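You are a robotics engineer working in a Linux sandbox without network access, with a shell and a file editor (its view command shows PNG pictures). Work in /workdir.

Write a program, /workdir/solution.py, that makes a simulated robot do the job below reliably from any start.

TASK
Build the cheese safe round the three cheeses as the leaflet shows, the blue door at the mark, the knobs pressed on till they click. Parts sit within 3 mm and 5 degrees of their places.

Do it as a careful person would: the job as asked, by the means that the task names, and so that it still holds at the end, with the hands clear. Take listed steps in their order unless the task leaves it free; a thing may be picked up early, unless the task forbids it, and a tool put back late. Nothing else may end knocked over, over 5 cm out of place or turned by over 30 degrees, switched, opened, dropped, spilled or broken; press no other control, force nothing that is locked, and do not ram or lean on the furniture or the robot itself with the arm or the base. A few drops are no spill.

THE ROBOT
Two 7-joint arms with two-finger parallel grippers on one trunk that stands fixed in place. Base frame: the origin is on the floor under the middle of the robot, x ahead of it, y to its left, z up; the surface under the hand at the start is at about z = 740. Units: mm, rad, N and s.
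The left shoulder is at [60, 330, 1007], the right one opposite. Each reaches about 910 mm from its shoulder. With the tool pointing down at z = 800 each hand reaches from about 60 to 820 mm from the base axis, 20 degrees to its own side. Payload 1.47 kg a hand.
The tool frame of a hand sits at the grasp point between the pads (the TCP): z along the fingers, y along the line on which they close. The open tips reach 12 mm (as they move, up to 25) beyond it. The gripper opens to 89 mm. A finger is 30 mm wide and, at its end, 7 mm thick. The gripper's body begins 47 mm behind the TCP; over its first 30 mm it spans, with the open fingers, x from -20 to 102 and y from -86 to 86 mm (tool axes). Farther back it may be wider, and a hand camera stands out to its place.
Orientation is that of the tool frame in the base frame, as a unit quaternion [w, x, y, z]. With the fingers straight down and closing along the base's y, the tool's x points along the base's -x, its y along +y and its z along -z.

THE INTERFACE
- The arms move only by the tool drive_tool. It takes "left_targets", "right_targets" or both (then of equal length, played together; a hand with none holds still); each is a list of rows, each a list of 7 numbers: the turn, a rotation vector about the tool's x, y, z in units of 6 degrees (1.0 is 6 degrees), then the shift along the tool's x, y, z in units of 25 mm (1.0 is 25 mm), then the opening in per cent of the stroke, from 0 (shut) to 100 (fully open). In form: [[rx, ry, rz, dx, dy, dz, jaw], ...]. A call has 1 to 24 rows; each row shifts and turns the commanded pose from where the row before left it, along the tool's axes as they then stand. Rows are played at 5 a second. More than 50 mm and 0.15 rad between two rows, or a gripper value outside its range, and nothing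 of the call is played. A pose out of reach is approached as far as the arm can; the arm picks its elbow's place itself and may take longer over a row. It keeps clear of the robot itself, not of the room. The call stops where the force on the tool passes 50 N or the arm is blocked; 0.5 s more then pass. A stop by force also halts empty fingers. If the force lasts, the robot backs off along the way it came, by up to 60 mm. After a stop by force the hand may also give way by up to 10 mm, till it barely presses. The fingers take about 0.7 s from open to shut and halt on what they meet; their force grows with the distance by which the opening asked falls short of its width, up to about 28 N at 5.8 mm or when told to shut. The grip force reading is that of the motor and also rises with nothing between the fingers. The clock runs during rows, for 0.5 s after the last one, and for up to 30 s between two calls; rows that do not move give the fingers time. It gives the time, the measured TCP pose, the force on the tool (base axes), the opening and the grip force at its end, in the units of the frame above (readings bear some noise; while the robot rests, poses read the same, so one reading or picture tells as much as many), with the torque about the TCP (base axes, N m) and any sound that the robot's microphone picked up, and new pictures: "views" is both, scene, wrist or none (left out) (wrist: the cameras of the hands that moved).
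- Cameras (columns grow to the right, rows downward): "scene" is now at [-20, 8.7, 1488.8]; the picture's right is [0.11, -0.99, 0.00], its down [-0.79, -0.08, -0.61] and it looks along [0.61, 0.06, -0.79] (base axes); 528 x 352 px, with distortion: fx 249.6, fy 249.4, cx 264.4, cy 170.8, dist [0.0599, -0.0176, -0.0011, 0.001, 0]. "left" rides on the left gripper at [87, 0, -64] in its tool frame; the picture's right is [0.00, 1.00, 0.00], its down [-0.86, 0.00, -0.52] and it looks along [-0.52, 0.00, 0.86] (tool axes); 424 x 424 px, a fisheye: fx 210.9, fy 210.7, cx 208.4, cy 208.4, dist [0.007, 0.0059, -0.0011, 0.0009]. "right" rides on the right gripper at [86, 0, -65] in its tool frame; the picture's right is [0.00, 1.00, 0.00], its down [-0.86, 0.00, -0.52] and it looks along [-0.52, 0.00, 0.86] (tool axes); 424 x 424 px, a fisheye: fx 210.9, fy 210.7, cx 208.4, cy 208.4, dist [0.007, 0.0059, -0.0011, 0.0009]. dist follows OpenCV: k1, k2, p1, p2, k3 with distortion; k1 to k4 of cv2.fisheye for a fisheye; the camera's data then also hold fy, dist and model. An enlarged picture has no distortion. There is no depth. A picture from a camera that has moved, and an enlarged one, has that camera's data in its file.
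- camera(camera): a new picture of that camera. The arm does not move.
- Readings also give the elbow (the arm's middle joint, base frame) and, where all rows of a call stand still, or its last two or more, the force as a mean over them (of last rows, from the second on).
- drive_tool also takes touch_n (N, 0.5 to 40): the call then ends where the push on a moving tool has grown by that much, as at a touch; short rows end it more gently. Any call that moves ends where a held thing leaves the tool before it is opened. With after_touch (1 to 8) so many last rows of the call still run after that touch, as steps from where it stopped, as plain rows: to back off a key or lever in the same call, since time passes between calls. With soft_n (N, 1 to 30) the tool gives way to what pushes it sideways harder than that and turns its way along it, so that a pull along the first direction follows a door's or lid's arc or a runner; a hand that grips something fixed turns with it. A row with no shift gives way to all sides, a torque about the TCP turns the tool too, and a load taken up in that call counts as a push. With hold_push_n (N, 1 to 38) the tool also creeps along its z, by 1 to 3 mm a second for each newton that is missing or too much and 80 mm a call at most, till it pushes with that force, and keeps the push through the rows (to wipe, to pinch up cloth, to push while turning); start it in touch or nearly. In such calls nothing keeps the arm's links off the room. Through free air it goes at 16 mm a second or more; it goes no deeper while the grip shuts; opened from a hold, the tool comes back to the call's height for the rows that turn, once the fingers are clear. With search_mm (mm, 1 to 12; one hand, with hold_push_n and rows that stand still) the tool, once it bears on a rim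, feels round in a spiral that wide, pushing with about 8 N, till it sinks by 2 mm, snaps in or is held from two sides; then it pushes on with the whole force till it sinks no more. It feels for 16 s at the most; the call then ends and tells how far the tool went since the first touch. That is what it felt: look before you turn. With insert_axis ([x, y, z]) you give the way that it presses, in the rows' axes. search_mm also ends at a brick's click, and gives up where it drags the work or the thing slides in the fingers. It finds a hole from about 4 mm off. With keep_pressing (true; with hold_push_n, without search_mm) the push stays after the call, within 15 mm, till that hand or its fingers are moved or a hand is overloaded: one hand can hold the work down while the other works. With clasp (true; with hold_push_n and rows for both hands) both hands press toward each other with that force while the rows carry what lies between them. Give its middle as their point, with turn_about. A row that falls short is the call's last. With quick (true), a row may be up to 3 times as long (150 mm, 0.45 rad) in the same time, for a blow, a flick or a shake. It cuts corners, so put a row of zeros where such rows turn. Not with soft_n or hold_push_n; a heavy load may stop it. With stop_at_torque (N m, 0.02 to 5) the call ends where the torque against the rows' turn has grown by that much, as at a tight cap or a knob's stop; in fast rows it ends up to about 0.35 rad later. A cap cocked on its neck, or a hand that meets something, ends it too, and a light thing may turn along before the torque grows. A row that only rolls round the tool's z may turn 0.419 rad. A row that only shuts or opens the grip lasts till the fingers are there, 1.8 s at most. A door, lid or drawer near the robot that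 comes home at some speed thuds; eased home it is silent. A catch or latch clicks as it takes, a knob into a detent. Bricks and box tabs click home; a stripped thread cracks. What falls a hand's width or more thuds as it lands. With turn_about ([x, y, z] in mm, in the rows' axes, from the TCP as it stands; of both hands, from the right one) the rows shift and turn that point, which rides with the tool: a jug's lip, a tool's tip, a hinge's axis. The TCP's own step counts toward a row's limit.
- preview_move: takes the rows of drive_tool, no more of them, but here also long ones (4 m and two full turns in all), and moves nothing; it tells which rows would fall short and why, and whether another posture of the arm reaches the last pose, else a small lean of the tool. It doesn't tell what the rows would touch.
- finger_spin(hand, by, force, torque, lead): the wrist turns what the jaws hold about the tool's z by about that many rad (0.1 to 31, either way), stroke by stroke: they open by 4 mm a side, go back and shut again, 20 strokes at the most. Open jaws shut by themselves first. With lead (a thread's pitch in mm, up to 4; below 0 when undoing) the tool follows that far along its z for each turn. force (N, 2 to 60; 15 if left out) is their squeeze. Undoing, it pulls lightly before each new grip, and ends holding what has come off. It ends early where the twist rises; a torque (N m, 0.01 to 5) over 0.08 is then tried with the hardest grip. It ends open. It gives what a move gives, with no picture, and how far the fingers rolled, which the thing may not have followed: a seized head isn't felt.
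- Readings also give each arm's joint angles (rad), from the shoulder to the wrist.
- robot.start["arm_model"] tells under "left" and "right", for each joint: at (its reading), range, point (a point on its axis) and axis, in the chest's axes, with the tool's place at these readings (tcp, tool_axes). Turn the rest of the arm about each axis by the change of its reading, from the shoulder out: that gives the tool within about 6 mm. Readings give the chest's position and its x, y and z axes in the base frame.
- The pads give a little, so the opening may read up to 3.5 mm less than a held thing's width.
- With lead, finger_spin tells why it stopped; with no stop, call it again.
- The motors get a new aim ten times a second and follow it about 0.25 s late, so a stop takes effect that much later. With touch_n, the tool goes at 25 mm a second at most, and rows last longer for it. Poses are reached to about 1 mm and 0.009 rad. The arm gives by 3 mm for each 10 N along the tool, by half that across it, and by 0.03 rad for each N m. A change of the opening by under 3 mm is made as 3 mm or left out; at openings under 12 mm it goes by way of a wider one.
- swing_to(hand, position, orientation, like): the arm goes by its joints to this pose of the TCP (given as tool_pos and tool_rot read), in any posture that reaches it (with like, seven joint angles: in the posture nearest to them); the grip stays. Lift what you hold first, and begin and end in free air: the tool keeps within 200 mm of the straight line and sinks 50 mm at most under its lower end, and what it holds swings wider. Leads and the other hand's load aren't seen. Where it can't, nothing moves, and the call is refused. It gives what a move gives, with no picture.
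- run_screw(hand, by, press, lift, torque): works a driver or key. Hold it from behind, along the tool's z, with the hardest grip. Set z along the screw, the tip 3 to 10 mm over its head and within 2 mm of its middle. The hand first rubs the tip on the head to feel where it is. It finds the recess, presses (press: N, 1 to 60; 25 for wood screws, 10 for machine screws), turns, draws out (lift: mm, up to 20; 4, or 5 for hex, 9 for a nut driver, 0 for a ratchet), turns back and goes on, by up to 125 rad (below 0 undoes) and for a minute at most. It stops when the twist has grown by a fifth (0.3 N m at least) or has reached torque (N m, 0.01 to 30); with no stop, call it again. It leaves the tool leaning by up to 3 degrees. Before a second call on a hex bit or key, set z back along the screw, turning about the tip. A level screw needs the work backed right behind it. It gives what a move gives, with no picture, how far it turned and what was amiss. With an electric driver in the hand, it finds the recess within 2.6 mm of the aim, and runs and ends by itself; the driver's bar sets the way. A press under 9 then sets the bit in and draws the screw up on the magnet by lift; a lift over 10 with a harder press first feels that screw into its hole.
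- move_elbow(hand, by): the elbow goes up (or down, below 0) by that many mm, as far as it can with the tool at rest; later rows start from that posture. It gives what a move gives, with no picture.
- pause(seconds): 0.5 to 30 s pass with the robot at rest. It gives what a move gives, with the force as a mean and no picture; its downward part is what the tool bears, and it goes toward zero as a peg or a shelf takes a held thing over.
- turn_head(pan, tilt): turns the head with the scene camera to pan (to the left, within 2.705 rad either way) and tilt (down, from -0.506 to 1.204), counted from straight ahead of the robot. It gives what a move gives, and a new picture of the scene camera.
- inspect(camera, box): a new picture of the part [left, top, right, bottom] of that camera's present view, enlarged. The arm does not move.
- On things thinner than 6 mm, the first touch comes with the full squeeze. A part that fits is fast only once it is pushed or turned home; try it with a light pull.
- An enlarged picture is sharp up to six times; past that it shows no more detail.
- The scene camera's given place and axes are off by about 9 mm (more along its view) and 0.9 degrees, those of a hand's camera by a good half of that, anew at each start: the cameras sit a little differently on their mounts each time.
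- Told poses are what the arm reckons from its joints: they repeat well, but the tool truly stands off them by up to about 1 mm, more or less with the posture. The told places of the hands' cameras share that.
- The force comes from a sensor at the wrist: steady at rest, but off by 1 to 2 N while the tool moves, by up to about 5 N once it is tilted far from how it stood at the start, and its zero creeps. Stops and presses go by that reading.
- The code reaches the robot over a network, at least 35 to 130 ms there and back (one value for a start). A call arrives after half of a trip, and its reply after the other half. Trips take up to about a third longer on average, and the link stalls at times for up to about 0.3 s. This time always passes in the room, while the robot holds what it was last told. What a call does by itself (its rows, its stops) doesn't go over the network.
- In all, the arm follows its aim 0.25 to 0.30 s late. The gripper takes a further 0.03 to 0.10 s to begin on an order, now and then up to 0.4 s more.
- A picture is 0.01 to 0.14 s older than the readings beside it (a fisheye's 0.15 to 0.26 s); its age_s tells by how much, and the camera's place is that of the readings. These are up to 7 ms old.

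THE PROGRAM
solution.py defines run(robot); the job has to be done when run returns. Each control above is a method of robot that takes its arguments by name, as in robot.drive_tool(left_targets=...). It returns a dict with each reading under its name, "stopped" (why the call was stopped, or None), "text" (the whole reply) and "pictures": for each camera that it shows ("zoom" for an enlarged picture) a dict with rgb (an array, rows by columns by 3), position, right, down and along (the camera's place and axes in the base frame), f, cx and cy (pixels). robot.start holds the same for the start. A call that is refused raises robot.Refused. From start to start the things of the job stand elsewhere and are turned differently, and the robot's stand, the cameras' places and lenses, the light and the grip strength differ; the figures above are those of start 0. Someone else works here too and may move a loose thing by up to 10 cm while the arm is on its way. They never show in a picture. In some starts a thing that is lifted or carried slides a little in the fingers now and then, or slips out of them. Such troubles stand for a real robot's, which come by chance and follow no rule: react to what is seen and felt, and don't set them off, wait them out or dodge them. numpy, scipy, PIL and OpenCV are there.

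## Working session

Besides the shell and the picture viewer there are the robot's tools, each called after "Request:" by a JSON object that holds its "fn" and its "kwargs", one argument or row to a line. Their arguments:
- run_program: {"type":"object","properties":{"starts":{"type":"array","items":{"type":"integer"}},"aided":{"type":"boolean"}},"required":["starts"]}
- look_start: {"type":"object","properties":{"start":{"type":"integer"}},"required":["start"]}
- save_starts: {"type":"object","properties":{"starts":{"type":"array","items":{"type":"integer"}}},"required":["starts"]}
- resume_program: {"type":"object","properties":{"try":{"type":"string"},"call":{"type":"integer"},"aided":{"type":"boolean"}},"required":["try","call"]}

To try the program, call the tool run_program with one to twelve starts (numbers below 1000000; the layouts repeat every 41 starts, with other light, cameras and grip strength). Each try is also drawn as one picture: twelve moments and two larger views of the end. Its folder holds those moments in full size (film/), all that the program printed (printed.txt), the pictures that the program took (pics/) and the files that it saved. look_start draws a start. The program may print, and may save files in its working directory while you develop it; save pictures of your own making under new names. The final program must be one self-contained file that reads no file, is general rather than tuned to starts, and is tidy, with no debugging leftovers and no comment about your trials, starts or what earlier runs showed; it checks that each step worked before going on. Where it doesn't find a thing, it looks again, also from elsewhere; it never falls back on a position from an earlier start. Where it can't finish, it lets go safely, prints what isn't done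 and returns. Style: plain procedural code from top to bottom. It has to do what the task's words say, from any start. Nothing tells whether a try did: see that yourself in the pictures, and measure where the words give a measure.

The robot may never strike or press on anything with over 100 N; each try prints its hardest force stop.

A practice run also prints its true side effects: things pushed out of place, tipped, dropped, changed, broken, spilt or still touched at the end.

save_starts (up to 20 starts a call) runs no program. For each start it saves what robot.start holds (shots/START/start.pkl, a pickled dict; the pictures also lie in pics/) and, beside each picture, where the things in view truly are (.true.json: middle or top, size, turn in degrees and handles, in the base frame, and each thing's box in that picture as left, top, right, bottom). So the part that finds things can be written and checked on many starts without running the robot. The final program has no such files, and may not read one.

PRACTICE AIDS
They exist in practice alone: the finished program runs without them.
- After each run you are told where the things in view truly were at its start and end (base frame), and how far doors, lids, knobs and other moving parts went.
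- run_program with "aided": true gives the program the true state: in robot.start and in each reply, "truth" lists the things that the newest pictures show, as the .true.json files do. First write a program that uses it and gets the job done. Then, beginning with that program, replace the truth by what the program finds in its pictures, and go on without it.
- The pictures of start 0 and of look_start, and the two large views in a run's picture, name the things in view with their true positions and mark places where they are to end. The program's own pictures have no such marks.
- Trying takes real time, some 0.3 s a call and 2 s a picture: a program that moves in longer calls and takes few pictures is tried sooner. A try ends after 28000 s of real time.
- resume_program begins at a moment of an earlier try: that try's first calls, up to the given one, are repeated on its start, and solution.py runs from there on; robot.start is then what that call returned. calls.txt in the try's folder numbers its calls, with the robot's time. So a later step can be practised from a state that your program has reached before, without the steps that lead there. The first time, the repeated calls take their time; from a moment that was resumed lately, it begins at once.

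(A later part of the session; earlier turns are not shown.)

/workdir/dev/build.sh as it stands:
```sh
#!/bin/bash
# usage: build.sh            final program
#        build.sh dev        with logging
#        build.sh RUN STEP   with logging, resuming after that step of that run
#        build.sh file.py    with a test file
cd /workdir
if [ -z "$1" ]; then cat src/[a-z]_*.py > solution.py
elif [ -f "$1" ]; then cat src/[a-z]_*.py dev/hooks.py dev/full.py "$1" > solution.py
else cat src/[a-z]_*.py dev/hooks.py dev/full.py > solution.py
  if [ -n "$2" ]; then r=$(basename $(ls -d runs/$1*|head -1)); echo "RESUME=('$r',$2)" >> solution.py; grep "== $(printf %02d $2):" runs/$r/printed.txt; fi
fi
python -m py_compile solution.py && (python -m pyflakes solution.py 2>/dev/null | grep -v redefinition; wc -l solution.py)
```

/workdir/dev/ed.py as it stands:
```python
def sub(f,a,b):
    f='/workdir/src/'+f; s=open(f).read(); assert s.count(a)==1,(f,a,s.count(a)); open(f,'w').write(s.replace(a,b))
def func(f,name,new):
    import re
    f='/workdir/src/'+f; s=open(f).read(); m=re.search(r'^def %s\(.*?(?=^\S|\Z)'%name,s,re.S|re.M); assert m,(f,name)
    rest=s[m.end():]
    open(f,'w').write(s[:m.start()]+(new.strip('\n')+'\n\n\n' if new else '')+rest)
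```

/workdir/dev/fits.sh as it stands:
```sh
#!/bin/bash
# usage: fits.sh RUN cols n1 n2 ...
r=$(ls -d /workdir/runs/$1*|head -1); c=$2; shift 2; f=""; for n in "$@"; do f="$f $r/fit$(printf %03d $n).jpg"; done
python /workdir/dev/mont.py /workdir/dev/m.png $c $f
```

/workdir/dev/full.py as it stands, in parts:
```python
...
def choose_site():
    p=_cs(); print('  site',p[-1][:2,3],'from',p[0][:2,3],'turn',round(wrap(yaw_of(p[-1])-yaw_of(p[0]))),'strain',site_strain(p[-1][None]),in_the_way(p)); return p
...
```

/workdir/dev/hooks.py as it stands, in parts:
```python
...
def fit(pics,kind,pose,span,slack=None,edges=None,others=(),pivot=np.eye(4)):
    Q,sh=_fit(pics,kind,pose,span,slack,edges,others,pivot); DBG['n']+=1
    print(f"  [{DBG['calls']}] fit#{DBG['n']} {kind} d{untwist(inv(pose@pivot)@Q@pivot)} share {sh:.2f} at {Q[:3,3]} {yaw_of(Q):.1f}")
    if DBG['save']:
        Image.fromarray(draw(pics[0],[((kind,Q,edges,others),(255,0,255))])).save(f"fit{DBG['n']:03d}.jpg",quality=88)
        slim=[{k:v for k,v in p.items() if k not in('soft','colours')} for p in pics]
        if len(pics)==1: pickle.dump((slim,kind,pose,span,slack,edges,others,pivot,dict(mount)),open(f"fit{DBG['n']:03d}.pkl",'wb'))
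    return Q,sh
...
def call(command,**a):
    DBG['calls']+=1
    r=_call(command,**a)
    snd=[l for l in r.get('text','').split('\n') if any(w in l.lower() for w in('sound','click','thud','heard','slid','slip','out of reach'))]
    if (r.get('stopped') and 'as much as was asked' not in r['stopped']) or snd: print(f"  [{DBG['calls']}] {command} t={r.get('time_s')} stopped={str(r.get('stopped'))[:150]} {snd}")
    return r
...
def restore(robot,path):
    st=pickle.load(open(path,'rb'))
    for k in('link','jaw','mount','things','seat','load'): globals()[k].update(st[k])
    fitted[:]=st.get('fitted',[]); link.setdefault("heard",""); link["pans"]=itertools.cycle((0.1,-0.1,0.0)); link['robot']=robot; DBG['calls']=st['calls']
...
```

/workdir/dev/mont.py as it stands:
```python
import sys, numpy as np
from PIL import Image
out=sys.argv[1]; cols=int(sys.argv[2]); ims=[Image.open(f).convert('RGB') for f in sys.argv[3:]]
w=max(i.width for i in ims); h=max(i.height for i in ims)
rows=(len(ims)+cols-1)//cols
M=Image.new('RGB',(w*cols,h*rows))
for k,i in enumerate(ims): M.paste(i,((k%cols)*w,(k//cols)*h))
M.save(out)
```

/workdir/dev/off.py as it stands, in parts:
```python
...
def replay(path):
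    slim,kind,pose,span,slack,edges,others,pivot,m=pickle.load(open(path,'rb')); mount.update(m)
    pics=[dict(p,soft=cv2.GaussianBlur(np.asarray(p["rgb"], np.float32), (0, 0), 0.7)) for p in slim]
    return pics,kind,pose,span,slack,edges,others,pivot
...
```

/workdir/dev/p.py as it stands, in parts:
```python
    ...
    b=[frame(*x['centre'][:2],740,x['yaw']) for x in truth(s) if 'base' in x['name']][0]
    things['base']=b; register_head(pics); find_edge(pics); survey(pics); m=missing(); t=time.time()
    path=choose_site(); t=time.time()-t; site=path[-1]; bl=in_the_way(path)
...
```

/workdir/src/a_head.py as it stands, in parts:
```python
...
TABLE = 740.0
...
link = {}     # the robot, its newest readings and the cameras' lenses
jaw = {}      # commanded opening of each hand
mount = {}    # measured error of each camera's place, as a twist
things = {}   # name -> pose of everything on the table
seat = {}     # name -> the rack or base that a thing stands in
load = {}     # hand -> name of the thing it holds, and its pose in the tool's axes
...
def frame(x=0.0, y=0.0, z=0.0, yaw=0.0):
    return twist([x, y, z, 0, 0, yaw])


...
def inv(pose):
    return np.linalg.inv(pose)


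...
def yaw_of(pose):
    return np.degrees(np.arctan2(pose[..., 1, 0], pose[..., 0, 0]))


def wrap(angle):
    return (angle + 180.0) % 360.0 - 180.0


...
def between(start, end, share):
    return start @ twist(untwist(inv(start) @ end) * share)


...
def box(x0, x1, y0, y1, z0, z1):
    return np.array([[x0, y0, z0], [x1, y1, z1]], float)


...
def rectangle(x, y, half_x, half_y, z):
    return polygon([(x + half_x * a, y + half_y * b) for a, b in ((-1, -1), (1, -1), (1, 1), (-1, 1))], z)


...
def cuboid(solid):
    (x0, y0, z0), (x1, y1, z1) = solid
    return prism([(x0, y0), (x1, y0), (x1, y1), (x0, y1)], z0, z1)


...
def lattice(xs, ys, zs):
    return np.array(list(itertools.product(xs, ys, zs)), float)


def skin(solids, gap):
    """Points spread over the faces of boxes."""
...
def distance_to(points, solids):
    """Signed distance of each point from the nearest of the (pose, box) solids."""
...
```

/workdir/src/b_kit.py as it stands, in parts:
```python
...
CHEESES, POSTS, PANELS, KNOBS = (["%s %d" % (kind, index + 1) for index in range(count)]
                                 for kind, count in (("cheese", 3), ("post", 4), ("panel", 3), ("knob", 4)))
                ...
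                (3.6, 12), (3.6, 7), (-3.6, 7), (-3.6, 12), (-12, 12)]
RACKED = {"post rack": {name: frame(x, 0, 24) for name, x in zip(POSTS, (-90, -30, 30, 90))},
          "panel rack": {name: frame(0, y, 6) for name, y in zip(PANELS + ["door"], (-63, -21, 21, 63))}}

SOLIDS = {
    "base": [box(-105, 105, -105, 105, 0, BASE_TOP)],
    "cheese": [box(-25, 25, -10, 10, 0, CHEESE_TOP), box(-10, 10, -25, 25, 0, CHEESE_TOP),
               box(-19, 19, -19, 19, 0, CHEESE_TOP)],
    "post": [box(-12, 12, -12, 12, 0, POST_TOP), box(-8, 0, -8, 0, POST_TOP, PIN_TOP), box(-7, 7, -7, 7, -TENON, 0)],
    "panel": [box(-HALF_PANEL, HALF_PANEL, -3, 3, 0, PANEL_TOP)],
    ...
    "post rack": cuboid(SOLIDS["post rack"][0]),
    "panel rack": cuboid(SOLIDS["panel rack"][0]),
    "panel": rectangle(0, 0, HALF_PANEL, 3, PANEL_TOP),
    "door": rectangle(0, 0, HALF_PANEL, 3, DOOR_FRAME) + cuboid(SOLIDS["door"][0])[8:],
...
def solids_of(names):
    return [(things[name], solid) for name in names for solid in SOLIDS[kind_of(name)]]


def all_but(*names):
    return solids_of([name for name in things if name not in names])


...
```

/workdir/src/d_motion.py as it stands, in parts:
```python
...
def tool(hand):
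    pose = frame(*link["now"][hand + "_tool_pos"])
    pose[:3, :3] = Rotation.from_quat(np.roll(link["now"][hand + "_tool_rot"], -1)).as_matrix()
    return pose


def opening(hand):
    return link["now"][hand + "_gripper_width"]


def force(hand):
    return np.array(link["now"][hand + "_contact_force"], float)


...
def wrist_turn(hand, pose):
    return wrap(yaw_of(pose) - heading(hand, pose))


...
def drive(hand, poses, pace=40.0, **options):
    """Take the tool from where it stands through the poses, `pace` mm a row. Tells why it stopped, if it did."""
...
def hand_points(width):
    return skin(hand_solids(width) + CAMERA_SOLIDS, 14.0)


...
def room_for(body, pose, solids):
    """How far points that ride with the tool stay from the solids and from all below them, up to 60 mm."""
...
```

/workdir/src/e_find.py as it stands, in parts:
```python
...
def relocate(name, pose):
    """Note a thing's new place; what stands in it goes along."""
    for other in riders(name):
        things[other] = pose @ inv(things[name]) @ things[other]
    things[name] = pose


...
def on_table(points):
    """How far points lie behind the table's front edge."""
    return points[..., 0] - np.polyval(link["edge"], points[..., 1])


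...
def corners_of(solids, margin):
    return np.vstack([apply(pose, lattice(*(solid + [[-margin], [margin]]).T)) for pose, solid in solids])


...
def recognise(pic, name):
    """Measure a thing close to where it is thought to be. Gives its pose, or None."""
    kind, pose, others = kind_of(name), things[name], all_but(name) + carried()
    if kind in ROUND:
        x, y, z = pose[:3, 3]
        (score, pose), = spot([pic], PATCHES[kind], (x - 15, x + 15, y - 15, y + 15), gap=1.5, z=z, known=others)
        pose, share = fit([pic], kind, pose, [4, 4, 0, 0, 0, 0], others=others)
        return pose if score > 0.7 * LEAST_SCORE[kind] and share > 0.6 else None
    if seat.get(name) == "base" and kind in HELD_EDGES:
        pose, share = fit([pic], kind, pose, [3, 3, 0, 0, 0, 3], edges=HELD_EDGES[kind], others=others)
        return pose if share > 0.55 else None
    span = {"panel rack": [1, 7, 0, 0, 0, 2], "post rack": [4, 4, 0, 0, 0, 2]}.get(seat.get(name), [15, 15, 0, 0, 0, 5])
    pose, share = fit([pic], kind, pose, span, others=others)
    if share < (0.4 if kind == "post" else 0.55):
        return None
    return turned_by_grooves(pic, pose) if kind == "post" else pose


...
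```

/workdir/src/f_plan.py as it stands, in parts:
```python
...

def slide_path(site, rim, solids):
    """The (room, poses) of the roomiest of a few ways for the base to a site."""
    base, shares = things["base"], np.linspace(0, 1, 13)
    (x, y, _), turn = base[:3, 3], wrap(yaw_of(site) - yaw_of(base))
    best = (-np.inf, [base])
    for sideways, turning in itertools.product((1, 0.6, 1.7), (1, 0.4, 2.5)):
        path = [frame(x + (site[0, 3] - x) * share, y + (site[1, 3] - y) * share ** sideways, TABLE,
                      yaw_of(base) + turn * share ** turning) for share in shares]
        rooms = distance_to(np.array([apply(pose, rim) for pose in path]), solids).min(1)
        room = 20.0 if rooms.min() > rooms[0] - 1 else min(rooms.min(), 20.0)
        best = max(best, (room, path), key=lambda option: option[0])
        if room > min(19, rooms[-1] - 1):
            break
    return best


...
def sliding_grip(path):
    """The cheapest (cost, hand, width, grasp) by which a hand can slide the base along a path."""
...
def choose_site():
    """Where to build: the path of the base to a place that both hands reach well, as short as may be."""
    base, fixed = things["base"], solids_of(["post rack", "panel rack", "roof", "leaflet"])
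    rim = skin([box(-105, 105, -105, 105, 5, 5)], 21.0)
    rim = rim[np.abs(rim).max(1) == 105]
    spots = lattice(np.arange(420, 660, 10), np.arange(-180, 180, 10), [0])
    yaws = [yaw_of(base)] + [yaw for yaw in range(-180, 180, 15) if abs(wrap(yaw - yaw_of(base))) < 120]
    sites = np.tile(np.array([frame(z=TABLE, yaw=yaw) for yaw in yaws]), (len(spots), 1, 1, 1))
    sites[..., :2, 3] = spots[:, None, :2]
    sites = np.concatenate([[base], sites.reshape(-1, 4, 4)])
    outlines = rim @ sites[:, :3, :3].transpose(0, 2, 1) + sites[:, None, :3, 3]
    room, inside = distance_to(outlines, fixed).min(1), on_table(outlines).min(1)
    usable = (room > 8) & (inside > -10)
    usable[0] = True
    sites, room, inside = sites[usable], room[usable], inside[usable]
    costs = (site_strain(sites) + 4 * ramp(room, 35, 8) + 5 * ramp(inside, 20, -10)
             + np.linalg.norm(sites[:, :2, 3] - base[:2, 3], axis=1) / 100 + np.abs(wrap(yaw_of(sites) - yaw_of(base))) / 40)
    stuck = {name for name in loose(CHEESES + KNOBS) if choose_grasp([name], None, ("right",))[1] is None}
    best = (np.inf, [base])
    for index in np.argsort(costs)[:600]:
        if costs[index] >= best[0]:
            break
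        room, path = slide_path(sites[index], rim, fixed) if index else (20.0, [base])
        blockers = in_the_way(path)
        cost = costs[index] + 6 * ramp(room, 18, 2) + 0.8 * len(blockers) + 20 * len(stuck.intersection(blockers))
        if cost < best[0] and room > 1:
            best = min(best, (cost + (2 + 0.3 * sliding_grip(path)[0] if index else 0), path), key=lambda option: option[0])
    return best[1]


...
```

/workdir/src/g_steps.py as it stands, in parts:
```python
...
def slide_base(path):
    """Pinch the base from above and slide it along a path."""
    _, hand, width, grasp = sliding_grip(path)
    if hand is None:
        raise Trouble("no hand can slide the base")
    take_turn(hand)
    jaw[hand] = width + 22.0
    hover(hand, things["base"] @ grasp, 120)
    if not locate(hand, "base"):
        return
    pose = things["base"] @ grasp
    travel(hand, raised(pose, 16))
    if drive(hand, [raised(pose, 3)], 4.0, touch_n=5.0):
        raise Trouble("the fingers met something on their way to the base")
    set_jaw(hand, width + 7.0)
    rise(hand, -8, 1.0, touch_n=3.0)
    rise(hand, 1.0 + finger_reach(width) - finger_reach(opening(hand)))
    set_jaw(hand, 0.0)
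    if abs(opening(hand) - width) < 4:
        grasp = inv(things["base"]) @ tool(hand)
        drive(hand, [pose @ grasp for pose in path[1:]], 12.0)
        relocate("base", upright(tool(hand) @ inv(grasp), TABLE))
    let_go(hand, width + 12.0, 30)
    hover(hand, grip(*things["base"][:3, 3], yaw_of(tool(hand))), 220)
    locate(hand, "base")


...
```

```bash
cd /workdir; cat > dev/log.sh <<'EOF'
#!/bin/bash
# log.sh RUN from to  (steps)
r=$(ls -d /workdir/runs/$1*|head -1)
awk -v a="## step $(printf %02d $2)" -v b="## step $(printf %02d $(($3+1)))" 'index($0,a)==1{p=1} index($0,b)==1{p=0} p' $r/printed.txt | grep -v '^\.\.\.\.' | sed -E 's/ +/ /g; s/\[ /[/g; s/ \]/]/g; s/-0\. /0 /g; s/0\. /0 /g' | cut -c1-${W:-170}
EOF
chmod +x dev/log.sh; dev/log.sh 026_start4 10 11 | head -50; grep -n "stopped\|out of reach" runs/026_start*/printed.txt | cut -c1-330; grep "^==" runs/026_start4/printed.txt | cut -c1-100
```

```text
## step 10 install panel
 [261] grasp cost 8.9 left panel 1 at [660.51 305.43 746.] tilt 14
 [264] fit#72 panel rack d[0.04 1.79 0 0 0 0.13] share 0.95 at [725.15 301.08 740.] -93.7
 [266] fit#73 panel d[0.34 0.5 0 0 0 -0.03] share 0.97 at [662.76 304.75 746.] -93.7
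 [269] set_jaw t=407.3 ['left', 0.0] -> pos [664.2 319.7 881.8] F [-1.2 -0.5 0.7] w 6.0 g 22.1 
 [273] fit#74 panel d[0 1.09 0 0.24 0 -0.13] share 0.76 at [604.94 2.3 929.86] -88.1
 [273] fit#75 panel d[1.2 0.01 -0.77 0.17 -0.28 -0.06] share 0.93 at [604.52 2.97 930.39] -88.1
 [273] fit#76 base d[0.06 1.32 0 0 0 0.03] share 1.00 at [569.23 -0.24 740.] -178.4
 [273] fit#77 post d[-0.07 -0.69 0 0 0 0.3] share 0.79 at [647.78 82.72 770.] -177.9
 [273] fit#78 post d[0.33 0.39 0 0 0 -1.15] share 0.87 at [651.68 -77.05 770.] 90.8
 mouth [-0.83 0.63 130 0 0 -0.2] half 72.91
 [277] settle t=417.4 ['left'] -> pos [648.6 22.3 1039.1] F [-1.1 -0.3 -0.2] w 6.0 g 22.1 miss [0.42 0.25 0.36] rot [-0.1 -0.23 -0.08]
 [278] dip t=418.6 ['left', 4.5] -> True pos [648.9 22.1 1035.1] F [-0.9 -0.4 0.2] w 6.0 g 21.9 
 [279] settle t=419.4 ['left'] -> pos [649. 21.5 1033.4] F [-1. -0.5 -0.3] w 6.0 g 22.1 miss [0.05 0.15 0.48] rot [-0.08 0.09 -0.16]
 [280] dip t=420.6 ['left', 4.5] -> True pos [648.8 21.2 1028.7] F [-0.9 -0.4 0.] w 6.0 g 22.1 
 [283] lower t=429.3 ['left', 12.0] -> 0.18 pos [650.8 16.7 905.5] F [-2.2 1.5 7.9] w 6.0 g 21.9 
 [284] set_jaw t=430.7 ['left', 28.0] -> pos [650.7 16.5 905.5] F [-1.1 -0.5 0.4] w 28.1 g 0.1 
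== 10: call 285 t=431.9 real 525 q [0.39 0.63 0.06]
## step 11 install panel
 [285] grasp cost 6.5 left panel 2 at [704.2 302.43 746.] tilt 7
 [288] fit#79 panel rack d[0.37 13.32 0 0 0 0.04] share 0.88 at [738.42 299.86 740.] -93.6
 [290] fit#80 panel d[0.01 4.49 0 0 0 -0.08] share 0.00 at [721.95 300.9 746.] -93.7
 [292] follow panel rack True [738.42 299.86] -> [726.42 299.86]
 [292] grasp cost 5.5 left panel 2 at [705.47 301.19 746.] tilt 7
 [295] fit#81 panel rack d[-0.64 12.01 0 0 0 0.01] share 0.88 at [738.45 299.74 740.] -93.6
 [297] fit#82 panel d[0.15 4.85 0 0 0 0.04] share 0.23 at [722.33 300.61 746.] -93.6
 [299] follow panel rack True [738.45 299.74] -> [726.45 299.74]
 [299] grasp cost 5.5 left panel 2 at [705.5 301.07 746.] tilt 7
 [302] fit#83 panel rack d[-0.93 11.88 0 0 0 -0.02] share 0.88 at [738.37 299.91 740.] -93.7
 [304] fit#84 panel d[-0.01 5.64 0 0 0 0.07] share 0.20 at [723.04 300.9 746.] -93.6
 [306] follow panel rack True [738.37 299.91] -> [726.37 299.91]
 [306] grasp cost 5.5 left panel 2 at [705.42 301.25 746.] tilt 7
 [309] fit#85 panel rack d[-0.72 11.96 0 0 0 0.03] share 0.88 at [738.35 299.87 740.] -93.6
 [311] fit#86 panel d[-0.41 5.21 0 0 0 0.36] share 0.25 at [722.62 301.28 746.] -93.3
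 [313] follow panel rack True [738.35 299.87] -> [726.35 296.87]
 [313] grasp cost 5.5 left panel 2 at [705.4 298.2 746.] tilt 7
 [316] fit#87 panel rack d[-3.85 11.81 0 0 0 -0.01] share 0.89 at [738.38 299.96 740.] -93.6
 [318] fit#88 panel d[0.13 5.57 0 0 0 0.05] share 0.00 at [722.97 300.81 746.] -93.6
 [320] follow panel rack True [738.38 299.96] -> [726.38 299.96]
!! [320] t=461.4 TROUBLE ('the panel does not stay in place',) in pick_up < install < persist < persist < build < run
 [329] follow base False [569.23 -0.24] -> [569.23 -0.24]
 [329] follow roof False [721.4 -243.02] -> [721.4 -243.02]
 [329] follow post rack False [528.37 236.99] -> [528.37 236.99]
 [329] follow panel rack False [726.38 299.96] -> [726.38 299.96]
 [329] grasp cost 7.1 left panel 2 at [705.42 301.29 746.] tilt 7
 [332] fit#89 panel rack d[-0.33 12.02 0 0 0 -0.05] share 0.88 at [738.4 299.53 740.] -93.7
 [334] fit#90 panel d[0.13 5.26 0 0 0 0.38] share 0.24 at [722.69 300.41 746.] -93.3
 [336] follow panel rack True [738.4 299.53] -> [726.4 299.53]
 [336] grasp cost 5.5 left panel 2 at [705.45 300.88 746.] tilt 7
 [339] fit#91 panel rack d[-0.8 11.96 0 0 0 0.04] share 0.87 at [738.39 299.56 740.] -93.6
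runs/026_start4/printed.txt:59:  [107] drive_tool t=173.6 stopped=stopped in row 18 (left hand): the force on the tool passed its limit at 50 N (the readings are from after the stop); the commanded pose is now the me []
== 01: call 21 t=34.9 real 55 q [0.16 0.96 0.98]
== 02: call 131 t=212.3 real 254 q [0.24 0.52 0.46]
== 03: call 146 t=232.3 real 276 q [0.14 0.57 0.47]
== 04: call 161 t=253.0 real 300 q [0.29 0.8  0.45]
== 05: call 175 t=274.8 real 328 q [0.32 0.57 0.41]
== 06: call 201 t=316.2 real 377 q [0.47 0.84 0.36]
== 07: call 224 t=346.7 real 413 q [0.21 0.62 0.28]
== 08: call 243 t=372.9 real 444 q [0.46 0.46 0.38]
== 09: call 261 t=396.3 real 475 q [0.24 0.11 0.3 ]
== 10: call 285 t=431.9 real 525 q [0.39 0.63 0.06]
== end 695.7 real 910 fitted 8 troubles [(320, 'the panel does not stay in place'), (364, 'the panel
```

```bash
cd /workdir && sed -n '52,66p' runs/026_start4/printed.txt | cut -c1-400; sed -n '100,110p' runs/026_start4/calls.txt | tr '\n' ';'; dev/fits.sh 026_start4 2 72 79; ls runs/026_start4/film
```

```text
  [91] fit#25 base d[-0.34  2.5   4.23 -0.38 -0.28  2.27] share 0.98 at [702.1   61.17 744.23] -81.7
  [94] fit#26 base d[-0.24  1.33  3.73 -0.29 -0.21  2.33] share 0.98 at [702.39  54.55 743.73] -81.7
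  [97] fit#27 base d[-3.53  0.87  4.4  -0.04 -0.49  2.25] share 0.98 at [710.89  51.15 744.4 ] -81.7
  [97] adjust t=156.1 ['left', 0.0] -> True pos [674.4  66.3 984.6] F [-0.6 -0.4  0.3] w 88.9 g 0.1 [-2.53 -7.17  0.01  0.14 -0.48  0.1 ] [709.56  59.39] -82.07
  [100] fit#28 base d[ 0.14  0.05  0.    0.    0.   -0.  ] share 1.00 at [709.63  59.26 740.  ] -82.1
  [103] set_jaw t=165.7 ['left', 34.0] ->  pos [678.   54.6 798. ] F [-0.5 -0.3  0.1] w 34.1 g 0.1 
  [106] set_jaw t=169.6 ['left', 0.0] ->  pos [678.5  55.5 795.3] F [0.2 1.2 0.1] w 24.7 g 23.3 
  [107] drive_tool t=173.6 stopped=stopped in row 18 (left hand): the force on the tool passed its limit at 50 N (the readings are from after the stop); the commanded pose is now the me []
  [108] set_jaw t=174.8 ['left', 39.0] ->  pos [610.8  45.1 798.4] F [-0.6 -0.5  0.4] w 38.7 g 0.1 
  [112] fit#29 base d[-15.03  -0.93   0.     0.     0.     5.6 ] share 0.99 at [634.29  20.7  740.  ] -153.8
  site [570.   0.] from [634.29  20.7 ] turn -26 strain [11.61] []
  [119] fit#30 base d[ 0.46 -0.59  0.    0.    0.   -0.09] share 0.95 at [633.61  21.03 740.  ] -153.9
  [122] set_jaw t=199.7 ['right', 34.0] ->  pos [617.   13.2 798.5] F [0.2 0.  0.1] w 33.5 g 0.1 
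  [125] set_jaw t=203.7 ['right', 0.0] ->  pos [618.3  12.6 795.9] F [ 2.3 -1.2  0.1] w 27.3 g 22.6 
  [127] set_jaw t=208.5 ['right', 39.0] ->  pos [551.6  -0.6 795.8] F [0.2 0.1 0. ] w 38.7 g 0.0 
100 160.2 s inspect;101 162.5 s drive_tool;102 163.9 s drive_tool;103 165.7 s drive_tool;104 167.5 s drive_tool;105 168.3 s drive_tool;106 169.6 s drive_tool;107 173.6 s drive_tool;108 174.8 s drive_tool;109 175.8 s drive_tool;110 177.6 s drive_tool;00_0s.png
01_47s.png
02_69s.png
03_106s.png
04_151s.png
05_193s.png
06_271s.png
07_339s.png
08_468s.png
09_590s.png
10_637s.png
11_696s.png
```

View /workdir/dev/m.png

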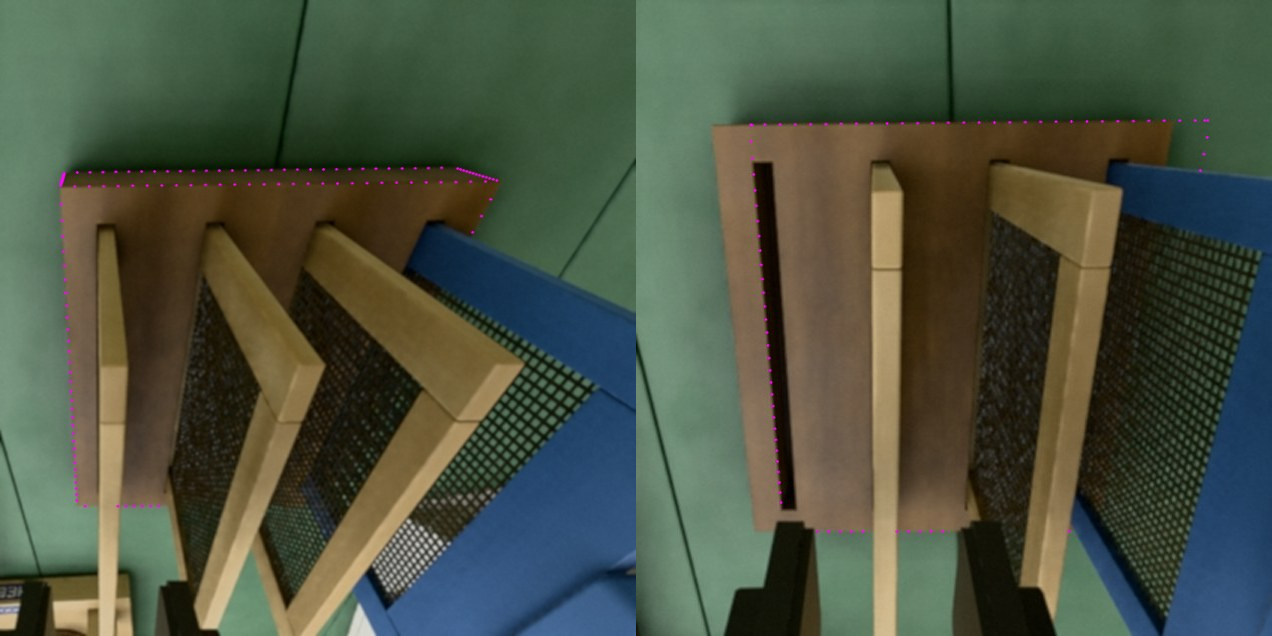

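```bash
cd /workdir && cat > dev/t4.py <<'EOF'
exec(open('/workdir/dev/off.py').read())
st=pickle.load(open('runs/026_start4/state_01.pkl','rb')); things.update(st['things']); seat.update(st['seat']); mount.update(st['mount']); link.update(st['link'])
path=choose_site()
solids=solids_of(["post rack", "panel rack", "roof", "leaflet"])
def base_room(poses, solids):
    own = lattice([-105, 105], [-105, 105], [5]) @ poses[:, :3, :3].transpose(0, 2, 1) + poses[:, None, :3, 3]
    theirs = corners_of(solids, 0) * [1, 1, 0] + [0, 0, TABLE + 15]
    local = (theirs - poses[:, None, :3, 3]) @ poses[:, :3, :3]
    return np.minimum(distance_to(own, solids).min(1), distance_to(local, [(np.eye(4), SOLIDS["base"][0])]).min(1))
P=np.array([between(a,b,s) for a,b in zip(path,path[1:]) for s in (0,.5)])
for n in ["post rack", "panel rack", "roof", "leaflet"]: print(n,np.round(base_room(P,solids_of([n]))))
print(np.round([[*p[:2,3],yaw_of(p)] for p in path]).T)
c,h,w,g=sliding_grip(path); print(c,h,w); print(np.round([(p@g)[:2,3] for p in path]).T)
print([round(room_for(hand_points(w),p@g,all_but('base',*CHEESES,*KNOBS))) for p in path]); print(wrist_turn(h,np.array(path)@g))
EOF
python dev/t4.py; sed -n 59p runs/026_start4/printed.txt | cut -c1-50; python dev/mont.py dev/m.png 2 runs/026_start4/film/04_151s.png runs/026_start4/film/05_193s.png
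```

```text
post rack [37. 53. 54. 49. 44. 39. 34. 30. 26. 22. 19. 16. 14. 12. 10.  9.  8.  7.  7.  7.  7.  8.  8. 10.]
panel rack [ 32.  49.  31.  31.  32.  33.  36.  39.  43.  47.  51.  55.  59.  63.  68.  72.  77.  81.  86.  91.  96. 100. 105. 110.]
roof [64. 78. 42. 32. 23. 16. 11.  6.  7. 14. 19. 24. 27. 30. 32. 33. 33. 33. 32. 31. 29. 26. 23. 20.]
leaflet [ 62.  44.  39.  45.  53.  61.  70.  79.  89.  99. 109. 119. 129. 139. 150. 160. 170. 180. 191. 196. 200. 204. 208. 212.]
[[ 709.  695.  682.  669.  656.  643.  629.  616.  603.  590.  576.  563.  550.]
 [  59.   46.   39.   34.   29.   24.   20.   16.   13.    9.    6.    3.    0.]
 [ -82. -118. -130. -138. -145. -151. -156. -161. -165. -169. -173. -177. -180.]]
2.175506589626124 left 27
[[677. 668. 658. 648. 638. 627. 617. 606. 595. 584. 573. 561. 550.]
 [ 55.  61.  59.  57.  55.  52.  49.  46.  43.  40.  37.  34.  32.]]
[60, 60, 60, 60, 60, 60, 60, 58, 54, 51, 49, 50, 51]
[ 31.84  -4.49 -15.59 -23.46 -29.72 -34.98 -39.53 -43.55 -47.16 -50.43 -53.41 -56.14 -58.65]
  [107] drive_tool t=173.6 stopped=stopped in row 
```

View /workdir/dev/m.png

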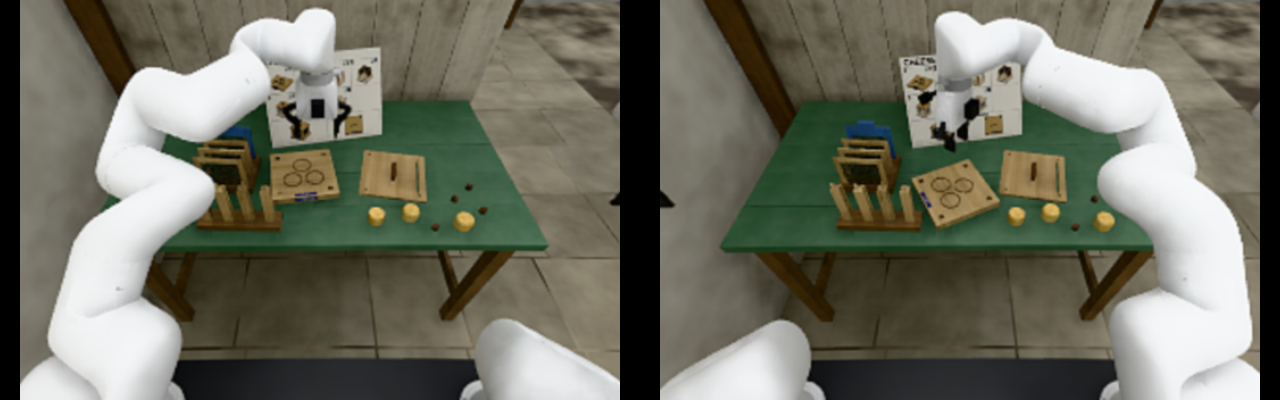

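```bash
cd /workdir && cat > dev/r5.py <<'EOF'
def run(robot):
    restore(robot,'/workdir/runs/026_start4/state_01.pkl')
    path=choose_site()
    st=pickle.load(open('/workdir/runs/026_start4/state_02.pkl','rb')); mount.update(st['mount'])
    for n in KNOBS: things[n]=st['things'][n]
    link['now'].update(robot.start); link['at work']='left'; jaw['left']=0.0; hand='left'
    things['base']=frame(709.63,59.26,740,-82.1)
    grasp = inv(things["base"]) @ tool(hand)
    for pose in path[1:]:
        s=drive(hand,[pose@grasp],12.0,touch_n=25.0)
        print(tool(hand)[:3,3],round(yaw_of(tool(hand)),1),'want',(pose@grasp)[:3,3],force(hand),link['now']['left_torque'],opening(hand),np.array(link['now']['left_joint angles']),s and s[:90])
        if s: break
    call('camera',camera='left'); call('inspect',camera='scene',box=[150,120,350,250])
EOF
dev/build.sh dev/r5.py; sed -i "s/('.'\*99+'\\\\n')\*30/('.'*999+'\\\\n')*3/" dev/full.py; grep -c "999" dev/full.py
```

```text
1625 solution.py
1
```

Request:
{"fn": "resume_program", "kwargs": {
  "try": "026_start4",
  "call": 106
}}

```text
start 4: the program ran to its end; ended at 185 s after 14 calls; force stops 0; side effects: cs base is still touched; picture: runs/027_start4/film.png
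truly, at the start (base frame, mm): cheese safe base middle [710.0, 60.0, 757.0], turned -82.0 degrees; small round cheese middle [536.0, -163.0, 758.0], turned 112.0 degrees; small round cheese middle [550.0, -266.0, 758.0], turned 65.0 degrees; small round cheese middle [518.0, -412.0, 758.0], turned 3.0 degrees; grooved post middle [532.0, 328.0, 831.0], turned -92.0 degrees; grooved post middle [530.0, 268.0, 831.0], turned -92.0 degrees; grooved post middle [527.0, 208.0, 831.0], turned 88.0 degrees; grooved post middle [525.0, 148.0, 831.0], turned -2.0 degrees; gauze panel middle [662.0, 306.0, 810.0], turned -94.0 degrees; gauze panel middle [704.0, 303.0, 810.0], turned -94.0 degrees; gauze panel middle [746.0, 300.0, 810.0], turned -94.0 degrees; sliding door panel middle [790.0, 297.0, 829.0], turned -94.0 degrees; cheese safe roof middle [722.0, -242.0, 757.0], turned -10.0 degrees; post knob middle [507.0, 28.0, 750.0], turned 169.0 degrees; post knob middle [553.0, 42.0, 750.0], turned 58.0 degrees; post knob middle [518.0, -35.0, 750.0], turned 143.0 degrees
truly, at the end (base frame, mm): cheese safe base middle [552.0, 2.0, 757.0], turned -179.0 degrees; small round cheese middle [536.0, -163.0, 758.0], turned 112.0 degrees; small round cheese middle [550.0, -266.0, 758.0], turned 65.0 degrees; small round cheese middle [518.0, -412.0, 758.0], turned 3.0 degrees; grooved post middle [532.0, 328.0, 831.0], turned -92.0 degrees; grooved post middle [530.0, 268.0, 831.0], turned -92.0 degrees; grooved post middle [527.0, 208.0, 831.0], turned 88.0 degrees; grooved post middle [525.0, 148.0, 831.0], turned -2.0 degrees; gauze panel middle [662.0, 306.0, 810.0], turned -94.0 degrees; gauze panel middle [704.0, 303.0, 810.0], turned -94.0 degrees; gauze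 panel middle [746.0, 300.0, 810.0], turned -94.0 degrees; sliding door panel middle [790.0, 297.0, 829.0], turned -94.0 degrees; cheese safe roof middle [722.0, -242.0, 757.0], turned -10.0 degrees; post knob middle [612.0, -417.0, 750.0], turned 168.0 degrees; post knob middle [661.0, -476.0, 750.0], turned 58.0 degrees; post knob middle [505.0, -331.0, 750.0], turned 143.0 degrees
  site [550.   0.] from [708.67  59.44] turn -98 strain [7.89] ['knob 1', 'knob 2', 'knob 3', 'knob 4']
[667.   60.8 796.2] -27.5 want [668.23  61.24 795.5 ] [-0.6  0.8  0.9] [0.1, -0.02, 0.49] 25.5 [ 0.33  0.87  0.14  1.26 -0.13  1.02  0.01] None
[659.6  60.1 796.1] -40.2 want [658.61  59.49 795.5 ] [0.1 3.  5.4] [0.14, -0.2, 0.73] 25.5 [ 0.3   0.85  0.18  1.3  -0.17  1.01 -0.19] None
[650.1  57.2 796.2] -48.3 want [648.61  57.14 795.5 ] [4.5 1.2 1. ] [0.06, -0.06, 0.38] 25.5 [ 0.28  0.81  0.21  1.37 -0.19  0.97 -0.3 ] None
[637.9  55.1 796.2] -55.5 want [638.35  54.53 795.5 ] [2.9 2.  3.7] [0.1, -0.34, 0.47] 25.5 [ 0.27  0.78  0.24  1.43 -0.21  0.96 -0.41] None
[629.   51.8 796. ] -61.2 want [627.87  51.78 795.5 ] [3.8 2.2 3. ] [0.11, -0.29, 0.45] 25.5 [ 0.26  0.76  0.26  1.47 -0.23  0.94 -0.48] None
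[617.   48.9 796.4] -66.7 want [617.2   48.94 795.5 ] [3.6 1.4 3.1] [0.07, -0.22, 0.45] 25.2 [ 0.25  0.74  0.28  1.52 -0.24  0.93 -0.55] None
[606.6  46.3 795.9] -71.3 want [606.38  46.04 795.5 ] [3.3 1.7 5.6] [0.07, -0.2, 0.4] 25.2 [ 0.24  0.71  0.3   1.57 -0.26  0.89 -0.61] None
[595.8  42.6 795.6] -75.5 want [595.42  43.1  795.5 ] [4.8 0.5 4.1] [0.03, -0.2, 0.44] 24.7 [ 0.23  0.69  0.33  1.61 -0.26  0.88 -0.67] None
[584.1  40.8 795.2] -79.9 want [584.34  40.13 795.5 ] [5.7 0.7 5.1] [0.08, -0.2, 0.3] 24.7 [ 0.22  0.66  0.34  1.67 -0.28  0.86 -0.71] None
[572.4  37.2 795. ] -83.4 want [573.14  37.15 795.5 ] [ 4.6 -1.   0.1] [0.17, 0.1, 0.11] 24.7 [ 0.22  0.64  0.36  1.7  -0.29  0.86 -0.75] None
[559.6  32.6 794.6] -87.6 want [561.83  34.16 795.5 ] [1.3 0.  2.9] [0.04, -0.18, 0.09] 24.7 [ 0.21  0.62  0.38  1.75 -0.29  0.83 -0.8 ] None
[551.9  31.2 794.7] -89.6 want [550.43  31.17 795.5 ] [ 3.3 -1.   1.6] [-0.01, -0.02, 0.39] 24.7 [ 0.21  0.6   0.39  1.78 -0.3   0.82 -0.82] None
```

```bash
cd /workdir && cat > /tmp/e7.py <<'EOF'
exec(open('/workdir/dev/ed.py').read())
sub('b_kit.py','''    "panel rack": cuboid(SOLIDS["panel rack"][0]),
''','''    "panel rack": cuboid(SOLIDS["panel rack"][0]) + [edge for y in SLOTS for edge in rectangle(0, y, 73.5, 3.5, 28)],
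''')
sub('b_kit.py','''RACKED = {''','''SLOTS = (-63, -21, 21, 63)
RACKED = {''')
sub('b_kit.py','''zip(PANELS + ["door"], (-63, -21, 21, 63))''','''zip(PANELS + ["door"], SLOTS)''')
sub('e_find.py','''    span = {"panel rack": [1, 7, 0, 0, 0, 2], "post rack": [4, 4, 0, 0, 0, 2]}.get(seat.get(name), [15, 15, 0, 0, 0, 5])
    pose, share = fit([pic], kind, pose, span, others=others)
''','''    span = {"panel rack": [1, 4, 0, 0, 0, 2], "post rack": [3, 3, 0, 0, 0, 2]}.get(seat.get(name))
    pose, share = fit([pic], kind, pose, span, others=others) if span else fit_large([pic], name, others)
''')
func('e_find.py','refine','''
def fit_large(pics, name, others):
    """Fit a large thing close to where it is thought to be, and farther off if that suits much better."""
    near, far = (fit(pics, name, things[name], [span, span, 0, 0, 0, span / 3], others=others) for span in (6, 16))
    return far if far[1] > near[1] + 0.1 else near


def refine(pics, name):
    """Better the place of a large thing by its edges in the head's enlarged pictures."""
    pose, share = fit_large(pics[1:], name, all_but(name))
    if share > 0.5:
        relocate(name, pose)
''')
func('f_plan.py','slide_path','''
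def base_room(poses, solids):
    """How far the base stays from the solids at each of some poses."""
    own = lattice([-105, 105], [-105, 105], [5]) @ poses[:, :3, :3].transpose(0, 2, 1) + poses[:, None, :3, 3]
    theirs = (corners_of(solids, 0) * [1, 1, 0] + [0, 0, TABLE + 15] - poses[:, None, :3, 3]) @ poses[:, :3, :3]
    return np.minimum(distance_to(own, solids).min(1), distance_to(theirs, [(np.eye(4), SOLIDS["base"][0])]).min(1))


def slide_path(site, solids):
    """The (room, poses) of the roomiest of a few ways for the base to a site."""
    base, shares = things["base"], np.linspace(0, 1, 37)
    (x, y, _), turn = base[:3, 3], wrap(yaw_of(site) - yaw_of(base))
    best = (-np.inf, [base])
    for sideways, turning in itertools.product((1, 0.6, 1.7), (1, 0.5, 2.2)):
        path = [frame(x + (site[0, 3] - x) * share, y + (site[1, 3] - y) * share ** sideways, TABLE,
                      yaw_of(base) + turn * share ** turning) for share in shares]
        rooms = base_room(np.array(path), solids)
        room = 20.0 if rooms.min() > rooms[0] - 1 else min(rooms.min(), 20.0)
        best = max(best, (room, path[::3]), key=lambda option: option[0])
        if room > min(19, rooms[-1] - 1):
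            break
    return best
''')
sub('f_plan.py','''    rim = skin([box(-105, 105, -105, 105, 5, 5)], 21.0)
    rim = rim[np.abs(rim).max(1) == 105]
''','')
sub('f_plan.py','''    outlines = rim @ sites[:, :3, :3].transpose(0, 2, 1) + sites[:, None, :3, 3]
    room, inside = distance_to(outlines, fixed).min(1), on_table(outlines).min(1)
''','''    corners = lattice([-105, 105], [-105, 105], [0]) @ sites[:, :3, :3].transpose(0, 2, 1) + sites[:, None, :3, 3]
    room, inside = base_room(sites, fixed), on_table(corners).min(1)
''')
sub('f_plan.py','slide_path(sites[index], rim, fixed)','slide_path(sites[index], fixed)')
sub('f_plan.py','if cost < best[0] and room > 1:','if cost < best[0] and room > 4:')
sub('g_steps.py','''        drive(hand, [pose @ grasp for pose in path[1:]], 12.0)
''','''        for pose in path[1:]:
            if drive(hand, [pose @ grasp], 12.0, touch_n=20.0):
                break
''')
EOF
python /tmp/e7.py; cat > dev/t5.py <<'EOF'
exec(open('/workdir/dev/off.py').read())
for r in ('026_start4','026_start0'):
  for f in sorted(glob.glob(f'runs/{r}/fit*.pkl'))[:92]:
    pics,kind,pose,span,slack,edges,others,pivot=replay(f)
    if kind.endswith('rack'):
        out=[]
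        for off in (0,12,-12):
            things[kind]=pose@frame(0,off); P,sh=fit_large(pics,kind,others); out.append(f'{P[:2,3]} {sh:.2f}')
        print(f[5:],kind,out)
EOF
python dev/t5.py | cut -c1-150 | awk 'NR<9 || (NR>12&&NR<21)'; sed -i 's/find_edge(pics); survey(pics);/find_edge(pics); survey(pics); [refine(pics,n) for n in ("roof",*RACKED)];/' dev/p.py; python dev/p.py | grep -v "rack err"
```

```text
026_start4/fit044.pkl post rack ['[528.65 236.86] 0.98', '[528.65 236.86] 0.98', '[528.65 236.86] 0.98']
026_start4/fit046.pkl post rack ['[528.35 237.64] 0.95', '[527.93 225.92] 0.86', '[528.35 237.63] 0.95']
026_start4/fit052.pkl post rack ['[528.69 237.01] 1.00', '[528.69 237.02] 1.00', '[528.69 237.02] 1.00']
026_start4/fit054.pkl post rack ['[529.03 237.02] 0.96', '[529.03 237.03] 0.96', '[529.03 237.03] 0.96']
026_start4/fit060.pkl post rack ['[528.45 237.15] 0.99', '[528.45 237.15] 0.99', '[528.45 237.15] 0.99']
026_start4/fit066.pkl post rack ['[528.37 237.  ] 0.97', '[528.37 237.  ] 0.97', '[528.37 237.  ] 0.97']
026_start4/fit072.pkl panel rack ['[725.16 301.09] 0.81', '[725.16 301.09] 0.81', '[725.16 301.09] 0.81']
026_start4/fit079.pkl panel rack ['[725.39 300.69] 0.87', '[725.39 300.69] 0.87', '[725.39 300.69] 0.87']
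026_start4/fit089.pkl panel rack ['[725.35 300.37] 0.82', '[725.35 300.37] 0.83', '[725.35 300.37] 0.83']
026_start4/fit091.pkl panel rack ['[725.34 300.37] 0.83', '[725.35 300.38] 0.83', '[725.34 300.38] 0.83']
026_start4/fit093.pkl panel rack ['[725.33 300.61] 0.73', '[725.34 300.61] 0.73', '[725.34 300.61] 0.73']
026_start4/fit095.pkl panel rack ['[725.37 300.62] 0.74', '[725.36 300.62] 0.74', '[725.37 300.62] 0.74']
026_start4/fit097.pkl panel rack ['[725.3  300.82] 0.79', '[725.3  300.81] 0.79', '[725.3  300.81] 0.79']
026_start4/fit099.pkl panel rack ['[725.24 300.41] 0.86', '[725.24 300.48] 0.87', '[725.24 300.48] 0.87']
026_start0/fit042.pkl post rack ['[520.35 186.14] 1.00', '[520.35 186.15] 1.00', '[520.35 186.15] 1.00']
026_start0/fit044.pkl post rack ['[520.59 185.83] 0.99', '[520.59 185.83] 0.99', '[520.59 185.82] 0.99']
0 [] site [530. -70.] turn -15 dL 617 strain [9.44] grip 2.1 ('right', 7) ['cheese 1', 'knob 1', 'knob 3', 'knob 4'] 1.1s
1 [] site [550.  90.] turn 0 dL 546 strain [2.36] grip 0.0 ('right', 27) ['knob 1', 'knob 3'] 3.5s
2 [] site [520. 130.] turn 13 dL 502 strain [1.66] grip 0.5 ('right', 27) ['knob 1', 'knob 2', 'knob 3'] 6.5s
3 [] site [490.   0.] turn 8 dL 542 strain [1.62] grip 0.0 ('right', 27) ['knob 2', 'knob 3'] 6.1s
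4 [] site [570.   0.] turn -98 dL 607 strain [11.61] grip 2.2 ('left', 27) ['knob 1', 'knob 2', 'knob 3', 'knob 4'] 0.7s
5 [] site [480. -30.] turn 0 dL 553 strain [2.02] grip 0.0 ('right', 27) ['knob 1', 'knob 2', 'knob 3', 'knob 4'] 1.5s
6 [] site [520.  60.] turn 0 dL 533 strain [1.93] grip 0.0 ('right', 27) ['knob 1', 'knob 2', 'knob 3', 'knob 4'] 4.5s
7 [] site [550. 100.] turn -26 dL 541 strain [1.91] grip 1.8 ('right', 27) ['knob 1', 'knob 2', 'knob 3', 'knob 4'] 4.1s
8 [] site [550. 100.] turn 25 dL 541 strain [1.71] grip 0.0 ('right', 27) ['knob 1', 'knob 2', 'knob 4'] 6.0s
9 [] site [580.  30.] turn 49 dL 600 strain [6.32] grip 3.0 ('right', 7) ['cheese 3', 'knob 1', 'knob 2', 'knob 3', 'knob 4'] 1.4s
10 [] site [512.  94.] turn 0 dL 510 strain [1.44] grip 0 (None, None) ['knob 1', 'knob 3', 'knob 4'] 2.3s
11 [] site [480. -30.] turn -9 dL 553 strain [2.19] grip 0.0 ('right', 27) ['cheese 3', 'knob 1', 'knob 2', 'knob 3', 'knob 4'] 2.9s
```

```bash
cd /workdir && sed -i 's/far\[1\] > near\[1\] + 0.1/far[1] > near[1] + 0.03/; s/farther off if that suits much better/farther off if that suits better/' src/e_find.py && dev/build.sh dev
```

```text
1625 solution.py
```

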